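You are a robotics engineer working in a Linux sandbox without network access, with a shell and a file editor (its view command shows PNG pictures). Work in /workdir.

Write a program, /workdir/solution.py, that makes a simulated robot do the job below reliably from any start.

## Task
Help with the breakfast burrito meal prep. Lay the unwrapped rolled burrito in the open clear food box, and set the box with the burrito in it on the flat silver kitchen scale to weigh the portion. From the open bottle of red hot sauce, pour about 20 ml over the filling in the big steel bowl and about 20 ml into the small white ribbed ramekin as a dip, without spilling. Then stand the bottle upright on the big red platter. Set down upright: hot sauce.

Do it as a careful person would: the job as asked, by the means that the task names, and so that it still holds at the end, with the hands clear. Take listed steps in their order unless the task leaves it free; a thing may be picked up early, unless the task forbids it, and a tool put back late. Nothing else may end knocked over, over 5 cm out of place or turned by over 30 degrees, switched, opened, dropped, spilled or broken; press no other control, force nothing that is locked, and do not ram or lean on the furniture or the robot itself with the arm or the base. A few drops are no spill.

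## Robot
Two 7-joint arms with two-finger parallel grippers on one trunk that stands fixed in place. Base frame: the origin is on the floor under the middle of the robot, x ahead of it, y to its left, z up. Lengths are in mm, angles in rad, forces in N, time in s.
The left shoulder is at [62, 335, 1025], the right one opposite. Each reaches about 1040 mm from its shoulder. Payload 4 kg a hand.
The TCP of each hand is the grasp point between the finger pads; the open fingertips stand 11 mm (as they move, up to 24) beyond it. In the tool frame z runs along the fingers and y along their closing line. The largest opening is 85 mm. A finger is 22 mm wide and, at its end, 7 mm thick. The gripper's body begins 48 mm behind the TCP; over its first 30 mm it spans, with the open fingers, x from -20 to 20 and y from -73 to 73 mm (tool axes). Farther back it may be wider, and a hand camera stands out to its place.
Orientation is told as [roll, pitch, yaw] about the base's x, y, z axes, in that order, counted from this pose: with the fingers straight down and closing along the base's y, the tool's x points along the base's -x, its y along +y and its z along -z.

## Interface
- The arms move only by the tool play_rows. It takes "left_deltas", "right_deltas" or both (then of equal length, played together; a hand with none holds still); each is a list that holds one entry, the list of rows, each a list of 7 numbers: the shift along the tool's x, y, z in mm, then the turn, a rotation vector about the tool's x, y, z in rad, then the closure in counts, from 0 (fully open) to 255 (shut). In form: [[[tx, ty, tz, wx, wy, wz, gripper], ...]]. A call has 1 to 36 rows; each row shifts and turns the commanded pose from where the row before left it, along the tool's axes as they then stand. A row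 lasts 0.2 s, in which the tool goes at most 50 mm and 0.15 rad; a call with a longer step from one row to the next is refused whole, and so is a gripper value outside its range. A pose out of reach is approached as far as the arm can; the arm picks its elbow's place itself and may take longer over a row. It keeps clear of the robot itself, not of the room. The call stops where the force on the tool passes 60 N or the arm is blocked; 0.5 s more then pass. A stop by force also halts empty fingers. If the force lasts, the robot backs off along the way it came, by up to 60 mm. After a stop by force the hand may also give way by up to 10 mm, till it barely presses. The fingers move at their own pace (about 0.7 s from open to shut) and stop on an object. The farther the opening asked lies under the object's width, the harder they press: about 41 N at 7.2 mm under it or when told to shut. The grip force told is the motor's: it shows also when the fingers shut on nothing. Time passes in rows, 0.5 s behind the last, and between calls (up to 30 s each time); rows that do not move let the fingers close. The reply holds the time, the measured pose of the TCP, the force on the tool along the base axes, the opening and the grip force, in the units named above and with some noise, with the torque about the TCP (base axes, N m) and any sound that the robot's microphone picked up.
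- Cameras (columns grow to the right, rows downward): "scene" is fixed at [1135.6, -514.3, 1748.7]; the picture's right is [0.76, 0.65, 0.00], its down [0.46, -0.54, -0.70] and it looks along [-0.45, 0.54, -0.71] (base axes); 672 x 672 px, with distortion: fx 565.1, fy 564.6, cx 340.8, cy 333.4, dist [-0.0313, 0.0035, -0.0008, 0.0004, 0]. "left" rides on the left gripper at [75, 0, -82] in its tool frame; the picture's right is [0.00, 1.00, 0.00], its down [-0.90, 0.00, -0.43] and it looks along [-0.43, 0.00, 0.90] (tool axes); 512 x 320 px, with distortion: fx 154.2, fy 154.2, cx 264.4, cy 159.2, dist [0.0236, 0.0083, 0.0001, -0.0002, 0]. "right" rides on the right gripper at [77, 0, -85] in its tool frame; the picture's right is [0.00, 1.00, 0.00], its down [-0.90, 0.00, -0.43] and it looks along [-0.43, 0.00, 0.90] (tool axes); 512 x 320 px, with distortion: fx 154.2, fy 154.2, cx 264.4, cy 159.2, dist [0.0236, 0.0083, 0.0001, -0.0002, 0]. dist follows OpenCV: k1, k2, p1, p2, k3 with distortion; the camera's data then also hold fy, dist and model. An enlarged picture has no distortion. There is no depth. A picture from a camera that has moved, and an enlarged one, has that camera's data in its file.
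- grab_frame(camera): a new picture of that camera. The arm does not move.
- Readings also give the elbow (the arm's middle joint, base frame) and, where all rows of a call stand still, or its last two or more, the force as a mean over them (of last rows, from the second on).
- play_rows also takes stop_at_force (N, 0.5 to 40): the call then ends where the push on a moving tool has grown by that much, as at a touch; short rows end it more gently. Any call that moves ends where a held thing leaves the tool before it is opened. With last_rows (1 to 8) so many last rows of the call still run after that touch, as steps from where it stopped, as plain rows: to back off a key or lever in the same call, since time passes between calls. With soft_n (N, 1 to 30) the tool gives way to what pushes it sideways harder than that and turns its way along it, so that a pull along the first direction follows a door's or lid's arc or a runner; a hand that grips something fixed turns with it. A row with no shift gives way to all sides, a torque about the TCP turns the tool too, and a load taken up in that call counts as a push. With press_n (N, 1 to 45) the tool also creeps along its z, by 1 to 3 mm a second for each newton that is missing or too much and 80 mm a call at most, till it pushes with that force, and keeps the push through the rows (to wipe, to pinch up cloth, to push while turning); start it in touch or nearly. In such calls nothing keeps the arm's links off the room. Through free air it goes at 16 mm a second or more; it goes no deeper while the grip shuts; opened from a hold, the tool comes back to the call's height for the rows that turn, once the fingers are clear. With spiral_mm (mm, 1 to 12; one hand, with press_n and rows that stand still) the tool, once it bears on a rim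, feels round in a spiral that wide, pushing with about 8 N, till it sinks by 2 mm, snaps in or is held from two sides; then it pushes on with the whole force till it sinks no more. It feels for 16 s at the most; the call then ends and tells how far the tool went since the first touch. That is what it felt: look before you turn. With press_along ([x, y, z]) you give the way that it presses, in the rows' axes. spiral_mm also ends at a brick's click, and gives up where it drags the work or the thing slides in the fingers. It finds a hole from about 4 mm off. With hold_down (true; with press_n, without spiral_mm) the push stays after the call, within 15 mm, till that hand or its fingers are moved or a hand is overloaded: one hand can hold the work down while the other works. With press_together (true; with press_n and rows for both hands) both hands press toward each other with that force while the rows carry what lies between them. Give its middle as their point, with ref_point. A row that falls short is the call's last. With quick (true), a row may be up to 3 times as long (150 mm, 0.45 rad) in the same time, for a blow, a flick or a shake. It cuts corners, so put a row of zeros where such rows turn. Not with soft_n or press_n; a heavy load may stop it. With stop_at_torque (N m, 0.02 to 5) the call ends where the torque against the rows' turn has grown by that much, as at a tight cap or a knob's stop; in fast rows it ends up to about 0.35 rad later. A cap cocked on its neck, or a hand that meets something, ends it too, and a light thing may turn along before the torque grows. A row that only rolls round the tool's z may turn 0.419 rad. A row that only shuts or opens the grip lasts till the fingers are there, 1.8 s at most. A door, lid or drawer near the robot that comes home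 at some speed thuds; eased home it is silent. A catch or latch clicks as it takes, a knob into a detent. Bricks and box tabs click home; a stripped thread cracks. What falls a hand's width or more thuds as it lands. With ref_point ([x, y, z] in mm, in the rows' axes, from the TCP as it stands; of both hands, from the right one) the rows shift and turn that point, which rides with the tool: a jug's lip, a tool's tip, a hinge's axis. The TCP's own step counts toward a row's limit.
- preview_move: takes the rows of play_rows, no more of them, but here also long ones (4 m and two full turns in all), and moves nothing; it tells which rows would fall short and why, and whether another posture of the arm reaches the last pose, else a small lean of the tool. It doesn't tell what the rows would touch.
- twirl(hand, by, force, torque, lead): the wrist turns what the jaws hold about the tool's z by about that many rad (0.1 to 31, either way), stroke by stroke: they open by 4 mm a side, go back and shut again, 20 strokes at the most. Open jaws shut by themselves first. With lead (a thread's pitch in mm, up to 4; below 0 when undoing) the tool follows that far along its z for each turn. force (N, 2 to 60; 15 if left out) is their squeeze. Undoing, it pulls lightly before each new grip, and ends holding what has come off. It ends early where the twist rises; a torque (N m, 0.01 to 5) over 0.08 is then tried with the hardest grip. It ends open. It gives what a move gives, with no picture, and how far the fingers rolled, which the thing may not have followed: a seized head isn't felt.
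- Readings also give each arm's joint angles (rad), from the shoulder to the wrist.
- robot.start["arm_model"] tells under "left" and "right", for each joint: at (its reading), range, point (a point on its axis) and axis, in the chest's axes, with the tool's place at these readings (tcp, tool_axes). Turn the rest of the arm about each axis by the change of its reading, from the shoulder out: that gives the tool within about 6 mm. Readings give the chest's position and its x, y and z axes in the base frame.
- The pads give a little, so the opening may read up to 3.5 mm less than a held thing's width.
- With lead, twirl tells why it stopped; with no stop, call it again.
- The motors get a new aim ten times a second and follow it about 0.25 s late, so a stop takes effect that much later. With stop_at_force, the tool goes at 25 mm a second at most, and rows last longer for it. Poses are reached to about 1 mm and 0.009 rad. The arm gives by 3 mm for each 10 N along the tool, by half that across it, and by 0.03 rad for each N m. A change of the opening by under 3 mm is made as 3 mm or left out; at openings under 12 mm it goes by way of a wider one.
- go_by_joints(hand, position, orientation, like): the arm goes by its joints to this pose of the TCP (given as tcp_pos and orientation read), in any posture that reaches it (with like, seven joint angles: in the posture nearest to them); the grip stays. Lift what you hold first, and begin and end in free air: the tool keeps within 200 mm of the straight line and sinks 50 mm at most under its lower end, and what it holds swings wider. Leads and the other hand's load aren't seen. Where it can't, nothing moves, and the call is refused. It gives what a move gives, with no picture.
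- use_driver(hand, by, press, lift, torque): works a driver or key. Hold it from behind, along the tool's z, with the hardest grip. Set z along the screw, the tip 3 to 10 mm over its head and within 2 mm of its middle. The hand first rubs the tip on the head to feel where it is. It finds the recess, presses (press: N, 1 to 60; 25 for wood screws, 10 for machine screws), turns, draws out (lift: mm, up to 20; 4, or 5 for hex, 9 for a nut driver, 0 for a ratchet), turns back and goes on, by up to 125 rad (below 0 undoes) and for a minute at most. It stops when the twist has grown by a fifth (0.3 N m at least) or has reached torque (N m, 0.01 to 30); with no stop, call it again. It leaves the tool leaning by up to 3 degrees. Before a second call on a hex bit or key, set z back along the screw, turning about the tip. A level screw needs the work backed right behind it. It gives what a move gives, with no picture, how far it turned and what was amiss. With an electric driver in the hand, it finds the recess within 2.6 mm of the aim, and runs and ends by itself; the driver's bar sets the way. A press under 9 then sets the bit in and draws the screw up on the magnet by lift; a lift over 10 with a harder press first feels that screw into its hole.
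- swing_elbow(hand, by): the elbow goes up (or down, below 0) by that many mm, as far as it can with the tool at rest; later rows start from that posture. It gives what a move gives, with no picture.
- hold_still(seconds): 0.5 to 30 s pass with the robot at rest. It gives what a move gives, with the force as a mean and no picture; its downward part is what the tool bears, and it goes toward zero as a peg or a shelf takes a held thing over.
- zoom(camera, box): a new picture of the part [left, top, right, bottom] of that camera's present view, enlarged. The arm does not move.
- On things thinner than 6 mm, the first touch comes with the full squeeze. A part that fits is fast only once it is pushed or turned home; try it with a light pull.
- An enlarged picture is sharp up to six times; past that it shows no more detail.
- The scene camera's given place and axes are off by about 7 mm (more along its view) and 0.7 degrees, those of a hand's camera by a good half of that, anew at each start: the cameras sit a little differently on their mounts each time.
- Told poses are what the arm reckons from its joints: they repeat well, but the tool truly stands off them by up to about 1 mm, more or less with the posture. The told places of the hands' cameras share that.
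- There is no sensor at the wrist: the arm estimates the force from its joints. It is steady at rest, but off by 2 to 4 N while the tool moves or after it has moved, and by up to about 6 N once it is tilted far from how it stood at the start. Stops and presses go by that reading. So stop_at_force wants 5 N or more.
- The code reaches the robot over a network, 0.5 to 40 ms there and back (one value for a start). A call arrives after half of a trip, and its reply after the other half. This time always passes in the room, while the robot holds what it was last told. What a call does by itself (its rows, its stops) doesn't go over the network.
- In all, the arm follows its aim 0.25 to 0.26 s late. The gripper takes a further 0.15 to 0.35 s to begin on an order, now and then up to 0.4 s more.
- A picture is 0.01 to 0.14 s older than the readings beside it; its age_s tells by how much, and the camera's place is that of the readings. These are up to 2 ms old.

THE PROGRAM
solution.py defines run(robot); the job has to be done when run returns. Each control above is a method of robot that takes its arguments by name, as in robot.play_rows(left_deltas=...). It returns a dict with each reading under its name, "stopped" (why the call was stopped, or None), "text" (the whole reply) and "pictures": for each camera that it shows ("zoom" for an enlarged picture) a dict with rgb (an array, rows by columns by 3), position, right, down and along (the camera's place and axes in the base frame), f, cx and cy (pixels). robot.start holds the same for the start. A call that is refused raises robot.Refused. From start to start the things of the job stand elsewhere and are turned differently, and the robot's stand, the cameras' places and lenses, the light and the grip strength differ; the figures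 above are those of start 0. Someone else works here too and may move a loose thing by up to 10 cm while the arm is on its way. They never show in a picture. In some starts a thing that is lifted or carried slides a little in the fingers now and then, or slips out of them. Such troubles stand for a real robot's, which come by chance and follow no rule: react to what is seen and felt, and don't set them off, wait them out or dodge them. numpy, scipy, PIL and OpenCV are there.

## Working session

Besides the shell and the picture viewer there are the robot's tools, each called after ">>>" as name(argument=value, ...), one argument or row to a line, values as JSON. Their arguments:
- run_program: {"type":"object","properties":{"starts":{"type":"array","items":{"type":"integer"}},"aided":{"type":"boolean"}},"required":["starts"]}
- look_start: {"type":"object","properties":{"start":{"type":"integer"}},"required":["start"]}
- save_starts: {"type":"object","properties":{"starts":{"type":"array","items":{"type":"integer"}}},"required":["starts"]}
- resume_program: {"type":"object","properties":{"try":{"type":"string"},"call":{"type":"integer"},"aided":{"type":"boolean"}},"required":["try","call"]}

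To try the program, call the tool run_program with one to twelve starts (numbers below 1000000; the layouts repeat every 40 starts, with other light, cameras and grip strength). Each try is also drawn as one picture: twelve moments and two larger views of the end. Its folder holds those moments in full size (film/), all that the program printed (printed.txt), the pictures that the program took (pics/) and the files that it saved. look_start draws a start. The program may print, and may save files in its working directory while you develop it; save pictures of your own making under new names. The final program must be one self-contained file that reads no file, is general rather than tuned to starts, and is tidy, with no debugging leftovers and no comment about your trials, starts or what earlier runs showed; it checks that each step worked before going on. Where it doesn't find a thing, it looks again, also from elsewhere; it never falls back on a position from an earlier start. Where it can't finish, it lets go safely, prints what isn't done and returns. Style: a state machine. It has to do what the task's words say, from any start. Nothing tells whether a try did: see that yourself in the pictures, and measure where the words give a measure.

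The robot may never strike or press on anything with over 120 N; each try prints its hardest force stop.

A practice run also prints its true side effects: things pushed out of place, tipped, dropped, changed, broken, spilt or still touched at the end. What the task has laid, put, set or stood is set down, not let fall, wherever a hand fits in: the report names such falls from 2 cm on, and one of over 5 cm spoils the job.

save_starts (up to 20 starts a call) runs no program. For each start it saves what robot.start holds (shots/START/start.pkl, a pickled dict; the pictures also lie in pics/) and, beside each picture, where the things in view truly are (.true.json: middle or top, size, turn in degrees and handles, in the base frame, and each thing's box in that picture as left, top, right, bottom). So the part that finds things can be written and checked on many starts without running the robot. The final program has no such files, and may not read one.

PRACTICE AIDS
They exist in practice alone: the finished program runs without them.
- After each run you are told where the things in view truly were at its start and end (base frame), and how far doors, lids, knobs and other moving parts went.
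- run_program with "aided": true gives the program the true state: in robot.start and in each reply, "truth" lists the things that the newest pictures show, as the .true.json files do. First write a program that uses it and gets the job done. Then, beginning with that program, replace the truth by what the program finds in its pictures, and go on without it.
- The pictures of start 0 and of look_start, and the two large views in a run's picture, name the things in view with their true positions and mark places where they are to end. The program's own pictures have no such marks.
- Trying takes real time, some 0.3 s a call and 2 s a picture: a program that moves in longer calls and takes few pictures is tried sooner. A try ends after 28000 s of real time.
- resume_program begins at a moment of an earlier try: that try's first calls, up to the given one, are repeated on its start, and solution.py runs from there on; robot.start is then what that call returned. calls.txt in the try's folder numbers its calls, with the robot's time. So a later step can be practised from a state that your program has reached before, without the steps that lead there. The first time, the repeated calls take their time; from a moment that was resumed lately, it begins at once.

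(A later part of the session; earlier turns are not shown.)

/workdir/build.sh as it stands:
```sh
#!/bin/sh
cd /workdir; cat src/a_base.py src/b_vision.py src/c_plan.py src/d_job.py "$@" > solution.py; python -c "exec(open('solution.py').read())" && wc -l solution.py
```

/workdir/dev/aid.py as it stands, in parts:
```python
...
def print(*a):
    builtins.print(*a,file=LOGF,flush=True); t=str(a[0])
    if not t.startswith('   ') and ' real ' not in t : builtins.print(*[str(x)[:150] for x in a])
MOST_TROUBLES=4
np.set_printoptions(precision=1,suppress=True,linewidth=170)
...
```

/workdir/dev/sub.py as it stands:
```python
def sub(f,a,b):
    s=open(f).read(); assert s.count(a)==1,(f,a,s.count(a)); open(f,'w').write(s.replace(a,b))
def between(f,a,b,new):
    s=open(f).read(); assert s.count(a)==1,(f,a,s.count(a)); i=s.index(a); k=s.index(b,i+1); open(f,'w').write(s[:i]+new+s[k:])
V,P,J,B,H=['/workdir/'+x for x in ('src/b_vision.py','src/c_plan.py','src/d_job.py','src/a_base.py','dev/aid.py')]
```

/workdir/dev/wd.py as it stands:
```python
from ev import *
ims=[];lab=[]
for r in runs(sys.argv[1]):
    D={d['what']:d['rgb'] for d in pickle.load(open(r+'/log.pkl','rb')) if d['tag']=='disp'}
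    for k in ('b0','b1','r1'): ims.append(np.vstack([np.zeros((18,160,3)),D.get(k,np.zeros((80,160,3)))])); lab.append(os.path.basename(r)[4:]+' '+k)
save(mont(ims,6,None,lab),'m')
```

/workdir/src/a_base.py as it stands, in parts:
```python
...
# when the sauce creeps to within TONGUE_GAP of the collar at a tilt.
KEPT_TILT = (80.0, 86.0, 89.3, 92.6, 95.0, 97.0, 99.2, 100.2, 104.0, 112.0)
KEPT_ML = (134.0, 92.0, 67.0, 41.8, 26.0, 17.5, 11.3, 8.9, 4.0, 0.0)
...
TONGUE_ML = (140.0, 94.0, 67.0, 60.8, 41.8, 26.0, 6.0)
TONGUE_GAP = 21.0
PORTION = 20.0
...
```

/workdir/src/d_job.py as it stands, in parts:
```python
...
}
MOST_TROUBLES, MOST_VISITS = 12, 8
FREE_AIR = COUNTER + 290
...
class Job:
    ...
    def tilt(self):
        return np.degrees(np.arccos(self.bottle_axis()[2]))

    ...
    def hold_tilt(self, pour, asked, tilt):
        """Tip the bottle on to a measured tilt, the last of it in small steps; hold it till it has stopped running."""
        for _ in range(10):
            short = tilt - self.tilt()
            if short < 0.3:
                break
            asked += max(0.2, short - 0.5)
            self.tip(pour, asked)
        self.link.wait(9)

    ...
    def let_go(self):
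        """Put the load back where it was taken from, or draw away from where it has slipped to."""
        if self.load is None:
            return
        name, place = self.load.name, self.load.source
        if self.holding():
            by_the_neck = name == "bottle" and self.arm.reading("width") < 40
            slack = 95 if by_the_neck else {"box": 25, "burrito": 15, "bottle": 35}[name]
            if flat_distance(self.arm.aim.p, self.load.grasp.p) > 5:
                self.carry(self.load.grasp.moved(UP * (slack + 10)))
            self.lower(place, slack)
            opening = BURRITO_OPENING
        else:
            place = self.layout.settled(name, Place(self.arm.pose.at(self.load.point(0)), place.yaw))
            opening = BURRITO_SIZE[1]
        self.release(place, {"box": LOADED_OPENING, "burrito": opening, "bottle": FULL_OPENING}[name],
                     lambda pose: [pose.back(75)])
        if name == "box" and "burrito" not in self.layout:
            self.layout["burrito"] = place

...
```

>>> run_program(
  starts=[2000,2002,2006,2009,2013,2017,2022,2025],
  aided=true,
)

```text
start 2000: the program ran to its end; ended at 418 s after 227 calls; force stops 0; side effects: ramekin was pushed out of place; picture: runs/027_start2000/film.png
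truly, at the start (base frame, mm): rolled burrito middle [716.0, 72.0, 932.0]; food box top [925.0, 377.0, 914.0], turned -73.0 degrees; food box middle [925.0, 377.0, 940.0], turned -73.0 degrees; kitchen scale pan top [598.0, 310.0, 928.0], turned -90.0 degrees; hot sauce bottle middle [721.0, -271.0, 1001.0], turned -163.0 degrees; steel mixing bowl middle [954.0, -157.0, 963.0], turned 180.0 degrees; ramekin middle [878.0, 170.0, 933.0], turned -174.0 degrees; red platter top [614.0, -19.0, 914.0], turned 180.0 degrees; kitchen scale tare button middle [494.0, 255.0, 929.0], slid to -0.0 (shut 0.0, open 2.0); lid middle [550.0, -280.0, 919.0], turned 180.0 degrees; kitchen scale middle [580.0, 310.0, 919.0], turned -90.0 degrees; red platter middle [614.0, 1.0, 922.0], turned 180.0 degrees
truly, at the end (base frame, mm): rolled burrito middle [716.0, 72.0, 932.0]; food box top [925.0, 377.0, 914.0], turned -73.0 degrees; food box middle [925.0, 377.0, 940.0], turned -73.0 degrees; kitchen scale pan top [598.0, 310.0, 928.0], turned -90.0 degrees; hot sauce bottle middle [602.0, 11.0, 1005.0], turned -161.0 degrees; steel mixing bowl middle [954.0, -157.0, 963.0], turned 180.0 degrees; ramekin middle [602.0, 315.0, 951.0], turned -169.0 degrees; red platter top [614.0, -19.0, 914.0], turned 180.0 degrees; kitchen scale tare button middle [494.0, 255.0, 929.0], slid to -0.0 (shut 0.0, open 2.0); kitchen scale middle [580.0, 310.0, 919.0], turned -90.0 degrees; red platter middle [614.0, 1.0, 922.0], turned 180.0 degrees
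truly, parts that move: kitchen scale tare button slides from 0 (shut) to 2 (open) mm: -0 at the start, -0 to -0 on the way, -0 at the end; carton flap turns from 48 (shut) to -35 (open) degrees: 0 at the start, 0 to 0 on the way, 0 at the end
GAUGE bowl 82.2 aside 75 right
Poured about 19 ml into the bowl; 64 ml are left.
GAUGE ramekin 58.5 aside -75 right
Poured about 20 ml into the ramekin; 40 ml are left.
reached {'bowl', 'weighed', 'ramekin', 'stood', 'boxed'}
harness the bottle has slid in the fingers

start 2002: the program ran to its end; ended at 372 s after 196 calls; force stops 0; side effects: none; picture: runs/027_start2002/film.png
truly, at the start (base frame, mm): rolled burrito middle [593.0, -420.0, 932.0]; food box top [844.0, -284.0, 914.0], turned -28.0 degrees; food box middle [844.0, -284.0, 940.0], turned -28.0 degrees; kitchen scale pan top [677.0, -168.0, 928.0], turned -135.0 degrees; hot sauce bottle middle [296.0, -597.0, 1001.0], turned 174.0 degrees; steel mixing bowl middle [599.0, -750.0, 963.0], turned 135.0 degrees; ramekin middle [880.0, -528.0, 933.0], turned -48.0 degrees; red platter top [456.0, -412.0, 914.0], turned 135.0 degrees; red platter middle [470.0, -398.0, 922.0], turned 135.0 degrees; kitchen scale tare button middle [565.0, -134.0, 929.0], slid to -0.0 (shut 0.0, open 2.0); lid middle [226.0, -552.0, 919.0], turned 135.0 degrees; kitchen scale middle [665.0, -156.0, 919.0], turned -135.0 degrees
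truly, at the end (base frame, mm): rolled burrito middle [593.0, -420.0, 932.0]; food box top [844.0, -284.0, 914.0], turned -28.0 degrees; food box middle [844.0, -284.0, 940.0], turned -28.0 degrees; kitchen scale pan top [677.0, -168.0, 928.0], turned -135.0 degrees; hot sauce bottle middle [469.0, -400.0, 1005.0], turned -114.0 degrees; steel mixing bowl middle [599.0, -750.0, 963.0], turned 135.0 degrees; ramekin middle [880.0, -528.0, 933.0], turned -48.0 degrees; red platter top [456.0, -412.0, 914.0], turned 135.0 degrees; wrapped burrito middle [175.0, -756.0, 953.0]; wrapped burrito middle [201.0, -747.0, 924.0]; serving spoon middle [555.0, -734.0, 999.0], turned -21.0 degrees; lid middle [226.0, -552.0, 919.0], turned 135.0 degrees; kitchen scale middle [665.0, -156.0, 919.0], turned -135.0 degrees; wrapped burrito middle [149.0, -764.0, 926.0]; freezer bag middle [118.0, -761.0, 927.0]; kitchen scale tare button middle [565.0, -134.0, 929.0], slid to -0.0 (shut 0.0, open 2.0)
truly, parts that move: kitchen scale tare button slides from 0 (shut) to 2 (open) mm: -0 at the start, -0 to -0 on the way, -0 at the end; carton flap turns from 48 (shut) to -35 (open) degrees: 0 at the start, 0 to 0 on the way, 0 at the end
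GAUGE bowl 68.7 aside 75 right
Poured about 19 ml into the bowl; 50 ml are left.
GAUGE ramekin 54.2 aside 75 right
Poured about 18 ml into the ramekin; 35 ml are left.
reached {'weighed', 'bowl', 'ramekin', 'stood', 'boxed'}
harness the left arm fell short of its aim
harness end the left arm fell short of its aim

start 2006: the program ran to its end; ended at 408 s after 218 calls; force stops 0; side effects: none; picture: runs/027_start2006/film.png
truly, at the start (base frame, mm): rolled burrito middle [716.0, -78.0, 932.0]; food box top [796.0, 209.0, 914.0], turned 51.0 degrees; food box middle [796.0, 209.0, 940.0], turned 51.0 degrees; kitchen scale pan top [598.0, 160.0, 928.0], turned -90.0 degrees; hot sauce bottle middle [641.0, -462.0, 1001.0], turned 114.0 degrees; steel mixing bowl middle [954.0, -307.0, 963.0], turned 180.0 degrees; ramekin middle [1006.0, 102.0, 933.0], turned 135.0 degrees; red platter top [614.0, -169.0, 914.0], turned 180.0 degrees; kitchen scale tare button middle [494.0, 105.0, 929.0], slid to -0.0 (shut 0.0, open 2.0); kitchen scale middle [580.0, 160.0, 919.0], turned -90.0 degrees; red platter middle [614.0, -149.0, 922.0], turned 180.0 degrees
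truly, at the end (base frame, mm): rolled burrito middle [716.0, -78.0, 932.0]; food box top [796.0, 209.0, 914.0], turned 51.0 degrees; food box middle [796.0, 209.0, 940.0], turned 51.0 degrees; kitchen scale pan top [598.0, 160.0, 928.0], turned -90.0 degrees; hot sauce bottle middle [612.0, -151.0, 1005.0], turned 144.0 degrees; steel mixing bowl middle [954.0, -307.0, 963.0], turned 180.0 degrees; ramekin middle [1005.0, 102.0, 933.0], turned 135.0 degrees; red platter top [614.0, -169.0, 914.0], turned 180.0 degrees; lid middle [1150.0, 250.0, 923.0], turned 180.0 degrees; flour tortilla middle [1085.0, -135.0, 936.0], its own corners [[1161.0, -108.0, 945.0], [1056.0, -55.0, 942.0], [1006.0, -163.0, 932.0], [1114.0, -215.0, 935.0]], 100% lying open; flour tortilla middle [1086.0, -139.0, 941.0], its own corners [[1138.0, -71.0, 948.0], [1027.0, -80.0, 940.0], [1019.0, -190.0, 937.0], [1151.0, -190.0, 947.0]], 100% lying open; flour tortilla middle [1077.0, -137.0, 930.0], its own corners [[1016.0, -193.0, 927.0], [1134.0, -199.0, 932.0], [1138.0, -81.0, 936.0], [1018.0, -73.0, 930.0]], 100% lying open; flour tortilla middle [1080.0, -140.0, 937.0], its own corners [[1115.0, -217.0, 938.0], [1155.0, -106.0, 945.0], [1046.0, -64.0, 942.0], [1002.0, -175.0, 935.0]], 100% lying open; flour tortilla middle [1080.0, -135.0, 922.0], its own corners [[1159.0, -111.0, 931.0], [1054.0, -54.0, 930.0], [999.0, -149.0, 921.0], [1094.0, -218.0, 922.0]], 100% lying open; flour tortilla middle [1084.0, -139.0, 928.0], its own corners [[1125.0, -214.0, 929.0], [1162.0, -108.0, 937.0], [1044.0, -65.0, 931.0], [1013.0, -178.0, 925.0]], 100% lying open; flour tortilla middle [1083.0, -143.0, 932.0], its own corners [[1033.0, -209.0, 930.0], [1150.0, -194.0, 939.0], [1134.0, -76.0, 939.0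], [1014.0, -92.0, 931.0]], 100% lying open
truly, parts that move: kitchen scale tare button slides from 0 (shut) to 2 (open) mm: -0 at the start, -0 to -0 on the way, -0 at the end; carton flap turns from 48 (shut) to -35 (open) degrees: 0 at the start, 0 to 0 on the way, 0 at the end
GAUGE bowl 66.4 aside 75 right
Poured about 20 ml into the bowl; 47 ml are left.
GAUGE ramekin 44.8 aside 75 left
Poured about 19 ml into the ramekin; 26 ml are left.
reached {'stood', 'bowl', 'weighed', 'boxed', 'ramekin'}
harness the left arm fell short of its aim
harness end the left arm fell short of its aim

start 2009: the program ran to its end; ended at 505 s after 263 calls; force stops 0; side effects: ramekin was pushed out of place; picture: runs/027_start2009/film.png
truly, at the start (base frame, mm): rolled burrito middle [716.0, 172.0, 932.0]; food box top [802.0, 600.0, 914.0], turned -143.0 degrees; food box middle [802.0, 600.0, 940.0], turned -143.0 degrees; kitchen scale pan top [598.0, 410.0, 928.0], turned -90.0 degrees; hot sauce bottle middle [640.0, -174.0, 1001.0], turned -84.0 degrees; steel mixing bowl middle [954.0, -57.0, 963.0], turned 180.0 degrees; ramekin middle [885.0, 287.0, 933.0], turned -44.0 degrees; red platter top [614.0, 81.0, 914.0], turned 180.0 degrees; kitchen scale tare button middle [494.0, 355.0, 929.0], slid to -0.0 (shut 0.0, open 2.0); lid middle [550.0, -180.0, 919.0], turned 180.0 degrees; kitchen scale middle [580.0, 410.0, 919.0], turned -90.0 degrees; red platter middle [614.0, 101.0, 922.0], turned 180.0 degrees
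truly, at the end (base frame, mm): rolled burrito middle [716.0, 172.0, 932.0]; food box top [802.0, 600.0, 914.0], turned -143.0 degrees; food box middle [802.0, 600.0, 940.0], turned -143.0 degrees; kitchen scale pan top [598.0, 410.0, 928.0], turned -90.0 degrees; hot sauce bottle middle [610.0, 105.0, 1005.0], turned -86.0 degrees; steel mixing bowl middle [954.0, -57.0, 963.0], turned 180.0 degrees; ramekin middle [600.0, 411.0, 951.0], turned -47.0 degrees; red platter top [614.0, 81.0, 914.0], turned 180.0 degrees; kitchen scale tare button middle [494.0, 355.0, 929.0], slid to -0.0 (shut 0.0, open 2.0); kitchen scale middle [580.0, 410.0, 919.0], turned -90.0 degrees; red platter middle [614.0, 101.0, 922.0], turned 180.0 degrees
truly, parts that move: kitchen scale tare button slides from 0 (shut) to 2 (open) mm: -0 at the start, -0 to -0 on the way, -0 at the end
GAUGE bowl 70.5 aside -75 left
Poured about 19 ml into the bowl; 52 ml are left.
POUR: the bottle has slid in the fingers
GAUGE ramekin 51.2 aside -75 left
Poured about 20 ml into the ramekin; 32 ml are left.
STAND_BOTTLE: the bottle has slid in the fingers
reached {'stood', 'boxed', 'weighed', 'ramekin', 'bowl'}
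harness the bottle has slid in the fingers

start 2013: the program ran to its end; ended at 371 s after 204 calls; force stops 0; side effects: ramekin was pushed out of place; picture: runs/027_start2013/film.png
truly, at the start (base frame, mm): rolled burrito middle [716.0, 122.0, 932.0]; food box top [858.0, 391.0, 914.0], turned 28.0 degrees; food box middle [858.0, 391.0, 940.0], turned 28.0 degrees; kitchen scale pan top [598.0, 360.0, 928.0], turned -90.0 degrees; hot sauce bottle middle [638.0, -201.0, 1001.0], turned -39.0 degrees; steel mixing bowl middle [954.0, -107.0, 963.0], turned 180.0 degrees; ramekin middle [898.0, 194.0, 933.0], turned 86.0 degrees; red platter top [614.0, 31.0, 914.0], turned 180.0 degrees; lid middle [550.0, -230.0, 919.0], turned 180.0 degrees; kitchen scale tare button middle [494.0, 305.0, 929.0], slid to -0.0 (shut 0.0, open 2.0); red platter middle [614.0, 51.0, 922.0], turned 180.0 degrees
truly, at the end (base frame, mm): rolled burrito middle [716.0, 122.0, 932.0]; food box top [858.0, 391.0, 914.0], turned 28.0 degrees; food box middle [858.0, 391.0, 940.0], turned 28.0 degrees; hot sauce bottle middle [615.0, 57.0, 1005.0], turned -14.0 degrees; steel mixing bowl middle [954.0, -107.0, 963.0], turned 180.0 degrees; ramekin middle [607.0, 361.0, 951.0], turned 94.0 degrees; red platter top [614.0, 31.0, 914.0], turned 180.0 degrees; kitchen scale tare button middle [494.0, 305.0, 929.0], slid to -0.0 (shut 0.0, open 2.0); kitchen scale middle [580.0, 360.0, 919.0], turned -90.0 degrees; red platter middle [614.0, 51.0, 922.0], turned 180.0 degrees
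truly, parts that move: kitchen scale tare button slides from 0 (shut) to 2 (open) mm: -0 at the start, -0 to -0 on the way, -0 at the end
GAUGE bowl 60.0 aside -75 left
Poured about 19 ml into the bowl; 41 ml are left.
GAUGE ramekin 40.0 aside 75 left
Poured about 20 ml into the ramekin; 20 ml are left.
reached {'boxed', 'bowl', 'stood', 'ramekin', 'weighed'}

start 2017: the program ran to its end; ended at 418 s after 222 calls; force stops 0; side effects: ramekin was pushed out of place; picture: runs/027_start2017/film.png
truly, at the start (base frame, mm): rolled burrito middle [716.0, 122.0, 932.0]; food box top [887.0, 481.0, 914.0], turned 161.0 degrees; food box middle [887.0, 481.0, 940.0], turned 161.0 degrees; kitchen scale pan top [598.0, 360.0, 928.0], turned -90.0 degrees; hot sauce bottle middle [642.0, -263.0, 1001.0], turned -138.0 degrees; steel mixing bowl middle [954.0, -107.0, 963.0], turned 180.0 degrees; ramekin middle [880.0, 150.0, 933.0], turned 180.0 degrees; red platter top [614.0, 31.0, 914.0], turned 180.0 degrees; lid middle [550.0, -230.0, 919.0], turned 180.0 degrees; kitchen scale tare button middle [494.0, 305.0, 929.0], slid to -0.0 (shut 0.0, open 2.0); red platter middle [614.0, 51.0, 922.0], turned 180.0 degrees
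truly, at the end (base frame, mm): rolled burrito middle [716.0, 122.0, 932.0]; food box top [887.0, 481.0, 914.0], turned 161.0 degrees; food box middle [887.0, 481.0, 940.0], turned 161.0 degrees; kitchen scale pan top [598.0, 360.0, 928.0], turned -90.0 degrees; hot sauce bottle middle [612.0, 57.0, 1005.0], turned -118.0 degrees; steel mixing bowl middle [954.0, -107.0, 963.0], turned 180.0 degrees; ramekin middle [602.0, 362.0, 951.0], turned -178.0 degrees; red platter top [614.0, 31.0, 914.0], turned 180.0 degrees; kitchen scale tare button middle [494.0, 305.0, 929.0], slid to -0.0 (shut 0.0, open 2.0); kitchen scale middle [580.0, 360.0, 919.0], turned -90.0 degrees; red platter middle [614.0, 51.0, 922.0], turned 180.0 degrees
truly, parts that move: kitchen scale tare button slides from 0 (shut) to 2 (open) mm: -0 at the start, -0 to -0 on the way, -0 at the end; island right drawer slides from 0 (shut) to 360 (open) mm: 0 at the start, 0 to 0 on the way, 0 at the end
GAUGE bowl 62.6 aside -75 left
Poured about 19 ml into the bowl; 44 ml are left.
GAUGE ramekin 41.5 aside -75 left
Poured about 20 ml into the ramekin; 22 ml are left.
reached {'weighed', 'ramekin', 'bowl', 'boxed', 'stood'}
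harness the bottle has slid in the fingers

start 2022: the program ran to its end; ended at 468 s after 234 calls; force stops 0; side effects: ramekin was pushed out of place; picture: runs/027_start2022/film.png
truly, at the start (base frame, mm): rolled burrito middle [716.0, 22.0, 932.0]; food box top [940.0, 364.0, 914.0], turned -107.0 degrees; food box middle [940.0, 364.0, 940.0], turned -107.0 degrees; kitchen scale pan top [598.0, 260.0, 928.0], turned -90.0 degrees; hot sauce bottle middle [608.0, -367.0, 1001.0], turned -16.0 degrees; steel mixing bowl middle [954.0, -207.0, 963.0], turned 180.0 degrees; ramekin middle [939.0, 139.0, 933.0], turned -151.0 degrees; red platter top [614.0, -69.0, 914.0], turned 180.0 degrees; kitchen scale tare button middle [494.0, 205.0, 929.0], slid to -0.0 (shut 0.0, open 2.0); kitchen scale middle [580.0, 260.0, 919.0], turned -90.0 degrees; lid middle [550.0, -330.0, 919.0], turned 180.0 degrees; red platter middle [614.0, -49.0, 922.0], turned 180.0 degrees
truly, at the end (base frame, mm): rolled burrito middle [716.0, 22.0, 932.0]; food box top [940.0, 364.0, 914.0], turned -107.0 degrees; food box middle [940.0, 364.0, 940.0], turned -107.0 degrees; kitchen scale pan top [598.0, 260.0, 928.0], turned -90.0 degrees; hot sauce bottle middle [642.0, -37.0, 1005.0], turned 14.0 degrees; steel mixing bowl middle [954.0, -207.0, 963.0], turned 180.0 degrees; ramekin middle [598.0, 265.0, 951.0], turned -158.0 degrees; red platter top [614.0, -69.0, 914.0], turned 180.0 degrees; kitchen scale tare button middle [494.0, 205.0, 929.0], slid to -0.0 (shut 0.0, open 2.0); kitchen scale middle [580.0, 260.0, 919.0], turned -90.0 degrees; red platter middle [614.0, -49.0, 922.0], turned 180.0 degrees
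truly, parts that move: kitchen scale tare button slides from 0 (shut) to 2 (open) mm: -0 at the start, -0 to -0 on the way, -0 at the end; island right drawer slides from 0 (shut) to 360 (open) mm: 0 at the start, 0 to 0 on the way, 0 at the end
TAKE_BOTTLE: the bottle has slid in the fingers
TAKE_BOTTLE: the bottle has slid in the fingers
POUR: the left arm stopped: stopped in row 4 (left hand): the held thing left the tool; the commanded pose is now the measured one
TAKE_BOTTLE: the bottle has slid in the fingers
POUR: the bottle has slid in the fingers
reached {'boxed', 'weighed'}
harness a move was refused: it found no way there; nothing moved

start 2025: the program ran to its end; ended at 425 s after 224 calls; force stops 0; side effects: ramekin was pushed out of place; picture: runs/027_start2025/film.png
truly, at the start (base frame, mm): rolled burrito middle [716.0, 122.0, 932.0]; food box top [841.0, 350.0, 914.0], turned 170.0 degrees; food box middle [841.0, 350.0, 940.0], turned 170.0 degrees; kitchen scale pan top [598.0, 360.0, 928.0], turned -90.0 degrees; hot sauce bottle middle [718.0, -264.0, 1001.0], turned -117.0 degrees; steel mixing bowl middle [954.0, -107.0, 963.0], turned 180.0 degrees; ramekin middle [889.0, 122.0, 933.0], turned 79.0 degrees; red platter top [614.0, 31.0, 914.0], turned 180.0 degrees; kitchen scale tare button middle [494.0, 305.0, 929.0], slid to -0.0 (shut 0.0, open 2.0); lid middle [550.0, -230.0, 919.0], turned 180.0 degrees; red platter middle [614.0, 51.0, 922.0], turned 180.0 degrees; kitchen scale middle [580.0, 360.0, 919.0], turned -90.0 degrees
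truly, at the end (base frame, mm): rolled burrito middle [716.0, 122.0, 932.0]; food box top [841.0, 350.0, 914.0], turned 170.0 degrees; food box middle [841.0, 350.0, 940.0], turned 170.0 degrees; kitchen scale pan top [598.0, 360.0, 928.0], turned -90.0 degrees; hot sauce bottle middle [610.0, 53.0, 1005.0], turned -129.0 degrees; steel mixing bowl middle [954.0, -107.0, 963.0], turned 180.0 degrees; ramekin middle [607.0, 361.0, 951.0], turned 87.0 degrees; red platter top [614.0, 31.0, 914.0], turned 180.0 degrees; kitchen scale tare button middle [494.0, 305.0, 929.0], slid to -0.0 (shut 0.0, open 2.0); kitchen scale middle [580.0, 360.0, 919.0], turned -90.0 degrees; red platter middle [614.0, 51.0, 922.0], turned 180.0 degrees
truly, parts that move: kitchen scale tare button slides from 0 (shut) to 2 (open) mm: -0 at the start, -0 to -0 on the way, -0 at the end
harness the bottle has slid in the fingers
GAUGE bowl 59.5 aside -75 left
Poured about 19 ml into the bowl; 41 ml are left.
GAUGE ramekin 38.6 aside -75 left
Poured about 19 ml into the ramekin; 20 ml are left.
reached {'weighed', 'boxed', 'stood', 'bowl', 'ramekin'}
```

```bash
cd /workdir/dev; python wd.py 027; grep -h "creep" ../runs/027_start*/log.txt | cut -c1-200; echo; sed -n '/^TAKE_BOTTLE t/,$p' ../runs/027_start2022/log.txt | grep -v "sight\|joints" | cut -c1-170 | head -70
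```

```text
   creep -4.22>-4.21 -0.51>-0.62 -0.31>-0.18 end -0.18
   creep -3.94>-4.33 -0.12>-0.50 0.08>-0.04 end -0.04
   creep -4.04>-4.43 -0.12>-0.79 0.17>-0.33 0.37>-0.15 end -0.15
   creep -3.86>-4.14 -0.22>-0.75 0.02>-0.29 end -0.29
   creep -4.01>-3.97 -0.54>-0.45 -0.34>-0.45 -0.14>-0.06 end -0.06
   creep -3.82>-3.94 -0.38>-0.61 -0.18>-0.16 end -0.16
   creep -4.07>-3.94 -0.63>-0.65 -0.43>-0.17 end -0.17
   creep -3.85>-3.80 -0.55>-0.55 -0.35>-0.67 -0.15>-0.03 end -0.03
   creep -3.94>-3.87 -0.57>-0.49 -0.37>-0.44 -0.17>-0.49 0.03>-0.17 end -0.15
   creep -4.14>-4.15 -0.49>-0.38 -0.29>-0.49 -0.09>0.05 end 0.05
   creep -3.96>-3.69 -0.76>-0.59 -0.56>-0.59 -0.36>-0.15 end -0.15
   creep -4.06>-3.94 -0.62>-0.44 -0.42>-0.55 -0.22>-0.05 end -0.05
   creep -3.94>-3.92 -0.52>-0.20 end -0.20
   creep -4.17>-3.87 -0.80>-0.67 -0.60>-0.78 -0.32>-0.15 end -0.15

TAKE_BOTTLE t65.9 real 279 left [0.5, 0.73, -0.89, 0.96, 0.81, 0.96, -0.4]
   neck t88.8 tilt 0.18 True slide -0.8 gap 54.8 w 45.2 true [ 82.8  -0.3 -21.4] tilt 0
   neck t95.2 tilt 0.29 True slide -0.8 gap 10.8 w 45.2 true [ 81.8  -0.2 -21.6] tilt 0
TAKE_BOTTLE t115.2 real 419 left [0.15, -0.3, 0.02, 2.06, 0.01, 0.65, -0.01]
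   neck t153.1 tilt 0.28 True slide -19.0 gap 59.8 w 44.4 true [ 64.   -0.2 -18.2] tilt 0
TAKE_BOTTLE: the bottle has slid in the fingers
RECOVER t153.1 real 528 left [-0.39, 0.49, -0.04, 2.26, -2.0, 1.1, 2.78]
TAKE_BOTTLE t157.5 real 541 left [-0.55, 0.4, 0.04, 2.34, -1.79, 1.21, 2.74]
   neck t194.3 tilt 0.26 True slide -13.8 gap 59.8 w 44.0 true [ 69.3   0.1 -18.2] tilt 0
TAKE_BOTTLE: the bottle has slid in the fingers
RECOVER t194.3 real 672 left [-0.39, 0.48, -0.04, 2.26, -2.0, 1.1, 2.78]
TAKE_BOTTLE t199.4 real 687 left [-0.55, 0.4, 0.04, 2.35, -1.79, 1.22, 2.74]
   neck t237.7 tilt 0.24 True slide 0.0 gap 10.0 w 44.0 true [ 82.8  -0.1 -21.4] tilt 0
POUR t237.7 real 832 left [-0.4, 0.49, -0.04, 2.25, -1.99, 1.11, 2.78]
   stop t239.2 stopped in row 4 (left hand): the held thing left the tool; the commanded pose is now the measured one [] off aim [-333.5  312.4  -28.8] F [1.2, 2.5, -2.8]
POUR: the left arm stopped: stopped in row 4 (left hand): the held thing left the tool; the commanded pose is now the measured one
RECOVER t239.2 real 837 left [-0.4, 0.33, -0.04, 2.19, -1.88, 1.03, 2.53]
TAKE_BOTTLE t242.7 real 850 left [-0.55, 0.22, 0.04, 2.26, -1.68, 1.17, 2.45]
   neck t278.8 tilt 0.47 True slide -19.8 gap 59.8 w 44.4 true [ 62.5   0.6 -15.1] tilt 0
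TAKE_BOTTLE: the bottle has slid in the fingers
RECOVER t278.8 real 988 left [-0.37, 0.49, -0.04, 2.24, -2.01, 1.09, 2.77]
TAKE_BOTTLE t284.6 real 1009 left [-0.52, 0.41, 0.03, 2.33, -1.81, 1.2, 2.74]
   neck t321.2 tilt 0.03 True slide 0.8 gap 54.8 w 44.0 true [ 83.2   0.6 -21.2] tilt 0
POUR t321.2 real 1153 left [-0.37, 0.5, -0.04, 2.23, -2.0, 1.09, 2.76]
   neck t329.0 tilt 44.96 True slide -19.2 gap 59.8 w 44.0 true [ 69.3  -0.  -20.9] tilt 44
POUR: the bottle has slid in the fingers
reached {'boxed', 'weighed'}
TAKE_BOTTLE t329.0 real 1185 left [0.61, 1.01, 0.61, 0.7, -0.81, 0.34, 1.15]
   lead platter 2.38/1.58 [22. 13.  0.] 0
harness a move was refused: it found no way there; nothing moved
   stop t349.7 stopped in row 15 (left hand): the force on the tool changed by as much as was asked; the commanded pose now lies on the row's line, as far along as the to
TAKE_BOTTLE t352.9 real 1268 left [2.07, -0.44, 2.56, 2.33, -1.73, 0.96, 2.74]
   neck t386.4 tilt 0.34 True slide -0.2 gap 10.0 w 44.0 true [ 82.5  -0.3 -22.9] tilt 0
   neck t388.0 tilt 0.32 True slide -0.2 gap 11.5 w 44.0 true [ 82.6   0.7 -22.3] tilt 0
TAKE_BOTTLE t401.3 real 1455 left [-0.97, -0.44, -0.63, 2.05, -0.73, 0.85, 0.75]
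   neck t425.5 tilt 0.10 True slide 0.0 gap 10.0 w 44.0 true [ 82.7  -0.3 -20.3] tilt 0
   neck t429.1 tilt 0.12 True slide -0.2 gap 39.2 w 44.0 true [ 83.   -0.4 -20.6] tilt 0
   stop t459.0 stopped in row 13 (left hand): the force on the tool changed by as much as was asked; the commanded pose now lies on the row's line, as far along as the to
```

View /workdir/tmp/m.png

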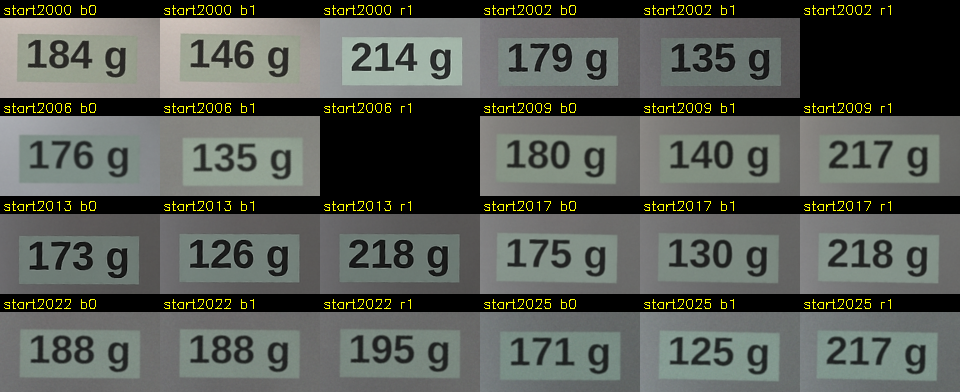

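```bash
cd /workdir/dev; cat > fitp.py <<'E'
import re,glob,numpy as np
from scipy.optimize import least_squares
TT=(76.0, 84.0, 87.9, 88.8, 91.9, 95.1, 102.0); TM=(140.0, 94.0, 67.0, 60.8, 41.8, 26.0, 6.0)
KT=(80.0, 86.0, 89.3, 92.6, 95.0, 97.0, 99.2, 100.2, 104.0, 112.0); KM=(134.0, 92.0, 67.0, 41.8, 26.0, 17.5, 11.3, 8.9, 4.0, 0.0)
W={'024_start0':(171,125,219),'024_start1':(179,136,218),'024_start3':(169,123,0),'024_start4':(173,124,0),'024_start5':(184,139,0),'024_start7':(172,129,217),
'027_start2000':(184,146,214),'027_start2002':(179,135,0),'027_start2006':(176,135,0),'027_start2009':(180,140,217),'027_start2013':(173,126,218),'027_start2017':(175,130,218),'027_start2025':(171,125,217)}
D=[]
for r,(b0,b1,r1) in W.items():
    s=open('/workdir/runs/%s/log.txt'%r).read()
    g=re.findall(r'GAUGE \w+ (\S+) aside (\S+) (\w+)',s); h=[float(x) for x in re.findall(r'held (\S+) for',s)]
    t=[np.nan if x[0]=='None' else np.interp(float(x[0]),TM[::-1],TT[::-1]) for x in g]
    same=g[0][1:]==g[1][1:] and r!='027_start2009'
    D.append((r,t[0],t[1],h[0],h[1],b0,b1+r1-195 if r1 else np.nan,b1,same))
    print('%-14s tongue %.2f %.2f held %.2f %.2f  mass %s %s %s same %s'%D[-1])
def f(p,x): return p[0]+p[1]*(x-93)+p[2]*(x-93)**2+p[5]*(x-93)**3
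def tg(p,x): return x+p[3]+p[4]*(x-90)
def res(p):
    o=[]
    for i,(r,t0,t1,h0,h1,b0,bm,b1,same) in enumerate(D):
        d0=p[6+3*i]; d1=d0 if same else p[7+3*i]; 
        if np.isnan(bm): bm=p[8+3*i]+145
        else: o.append(p[8+3*i])
        o+=[(f(p,tg(p,t0+d0))-b0)/1.5,(f(p,h0+d0)-bm)/.7,(f(p,h1+d1)-b1)/.7,d0/.4,p[7+3*i]/.4]
        if not np.isnan(t1): o.append((f(p,tg(p,t1+d1))-bm)/1.5)
    return o+[p[5]/.02]
s=least_squares(res,np.r_[145,-7,.2,1,0,0,np.zeros(3*len(D))]); p=s.x; print(p[:6],np.sqrt(np.mean(np.square(s.fun))),np.round(p[6::3],2))
for x in (87,88,89,90,91,92,93,94,95,96,97,98): print(x,'fit g %.1f'%f(p,x),'table g %.1f'%(np.interp(x,KT,KM)*1.05),'diff %.1f'%(f(p,x)-np.interp(x,KT,KM)*1.05),'| tongue %.1f %.1f'%(f(p,tg(p,x)),f(p,tg(p,x))-np.interp(x,TT,TM)*1.05))
E
python fitp.py
```

```text
024_start0     tongue 88.29 90.79 held 92.38 94.99  mass 171 149 125 same False
024_start1     tongue 86.93 90.25 held 90.91 94.10  mass 179 159 136 same True
024_start3     tongue 89.31 92.91 held 93.13 97.23  mass 169 nan 123 same True
024_start4     tongue 87.70 91.83 held 92.06 95.49  mass 173 nan 124 same True
024_start5     tongue 86.90 89.81 held 90.95 94.07  mass 184 nan 139 same False
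024_start7     tongue 88.61 nan held 92.70 96.30  mass 172 151 129 same True
027_start2000  tongue 85.70 89.18 held 89.74 92.81  mass 184 165 146 same False
027_start2002  tongue 87.65 89.88 held 91.55 93.69  mass 179 nan 135 same True
027_start2006  tongue 87.99 91.41 held 91.94 94.96  mass 176 nan 135 same False
027_start2009  tongue 87.39 90.37 held 91.29 94.15  mass 180 162 140 same False
027_start2013  tongue 88.93 92.26 held 92.73 96.39  mass 173 149 126 same False
027_start2017  tongue 88.54 91.96 held 92.35 95.84  mass 175 153 130 same True
027_start2025  tongue 89.01 92.55 held 92.74 96.42  mass 171 147 125 same True
[ 1.44981214e+02 -7.38597524e+00  3.72245863e-01  9.64955072e-01
 -2.72020676e-01  1.19162814e-02] 1.0180778797740535 [ 0.11  0.29 -0.4   0.81 -0.21 -0.52  0.82  0.49 -0.19 -0.34 -0.31 -0.44
 -0.08]
87 fit g 200.1 table g 88.6 diff 111.5 | tongue 181.9 105.0
88 fit g 189.7 table g 80.7 diff 109.0 | tongue 174.8 105.2
89 fit g 179.7 table g 72.7 diff 107.0 | tongue 168.0 105.4
90 fit g 170.2 table g 64.7 diff 105.4 | tongue 161.5 105.3
91 fit g 161.1 table g 56.7 diff 104.4 | tongue 155.2 105.6
92 fit g 152.7 table g 48.7 diff 104.0 | tongue 149.4 106.0
93 fit g 145.0 table g 41.1 diff 103.9 | tongue 143.9 105.7
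94 fit g 138.0 table g 34.2 diff 103.8 | tongue 138.8 105.8
95 fit g 131.8 table g 27.3 diff 104.5 | tongue 134.1 106.3
96 fit g 126.5 table g 22.8 diff 103.7 | tongue 129.9 105.4
97 fit g 122.2 table g 18.4 diff 103.8 | tongue 126.2 104.7
98 fit g 118.8 table g 15.4 diff 103.4 | tongue 123.0 104.5
```

```bash
cd /workdir/dev; python - <<'E'
from sub import *
between(B,"KEPT_TILT = (","TONGUE_GAP = 21.0",'''KEPT_TILT = (80.0, 86.0, 89.0, 91.0, 93.0, 95.0, 97.0, 99.2, 104.0, 112.0)
KEPT_ML = (140.0, 97.0, 72.0, 54.4, 39.0, 26.5, 17.3, 11.3, 4.0, 0.0)
TONGUE_TILT = (76.0, 84.0, 87.0, 89.0, 92.0, 95.0, 102.0)
TONGUE_ML = (140.0, 96.0, 74.2, 61.0, 43.2, 28.7, 7.0)
''')
sub(J,'''        for _ in range(10):
            short = tilt - self.tilt()
            if short < 0.3:
                break
            asked += max(0.2, short - 0.5)
''','''        for _ in range(14):
            short = tilt - self.tilt()
            if short < 0.22:
                break
            asked += max(0.2, short - 0.9)
''')
sub(J,"MOST_TROUBLES, MOST_VISITS = 12, 8","MOST_TROUBLES, MOST_VISITS = 20, 16")
sub(J,'"bottle": 35}','"bottle": 50}')
sub(H,"MOST_TROUBLES=4","MOST_TROUBLES=8")
E
cd ..; ./build.sh dev/aid.py dev/w.py
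```

```text
1690 solution.py
```

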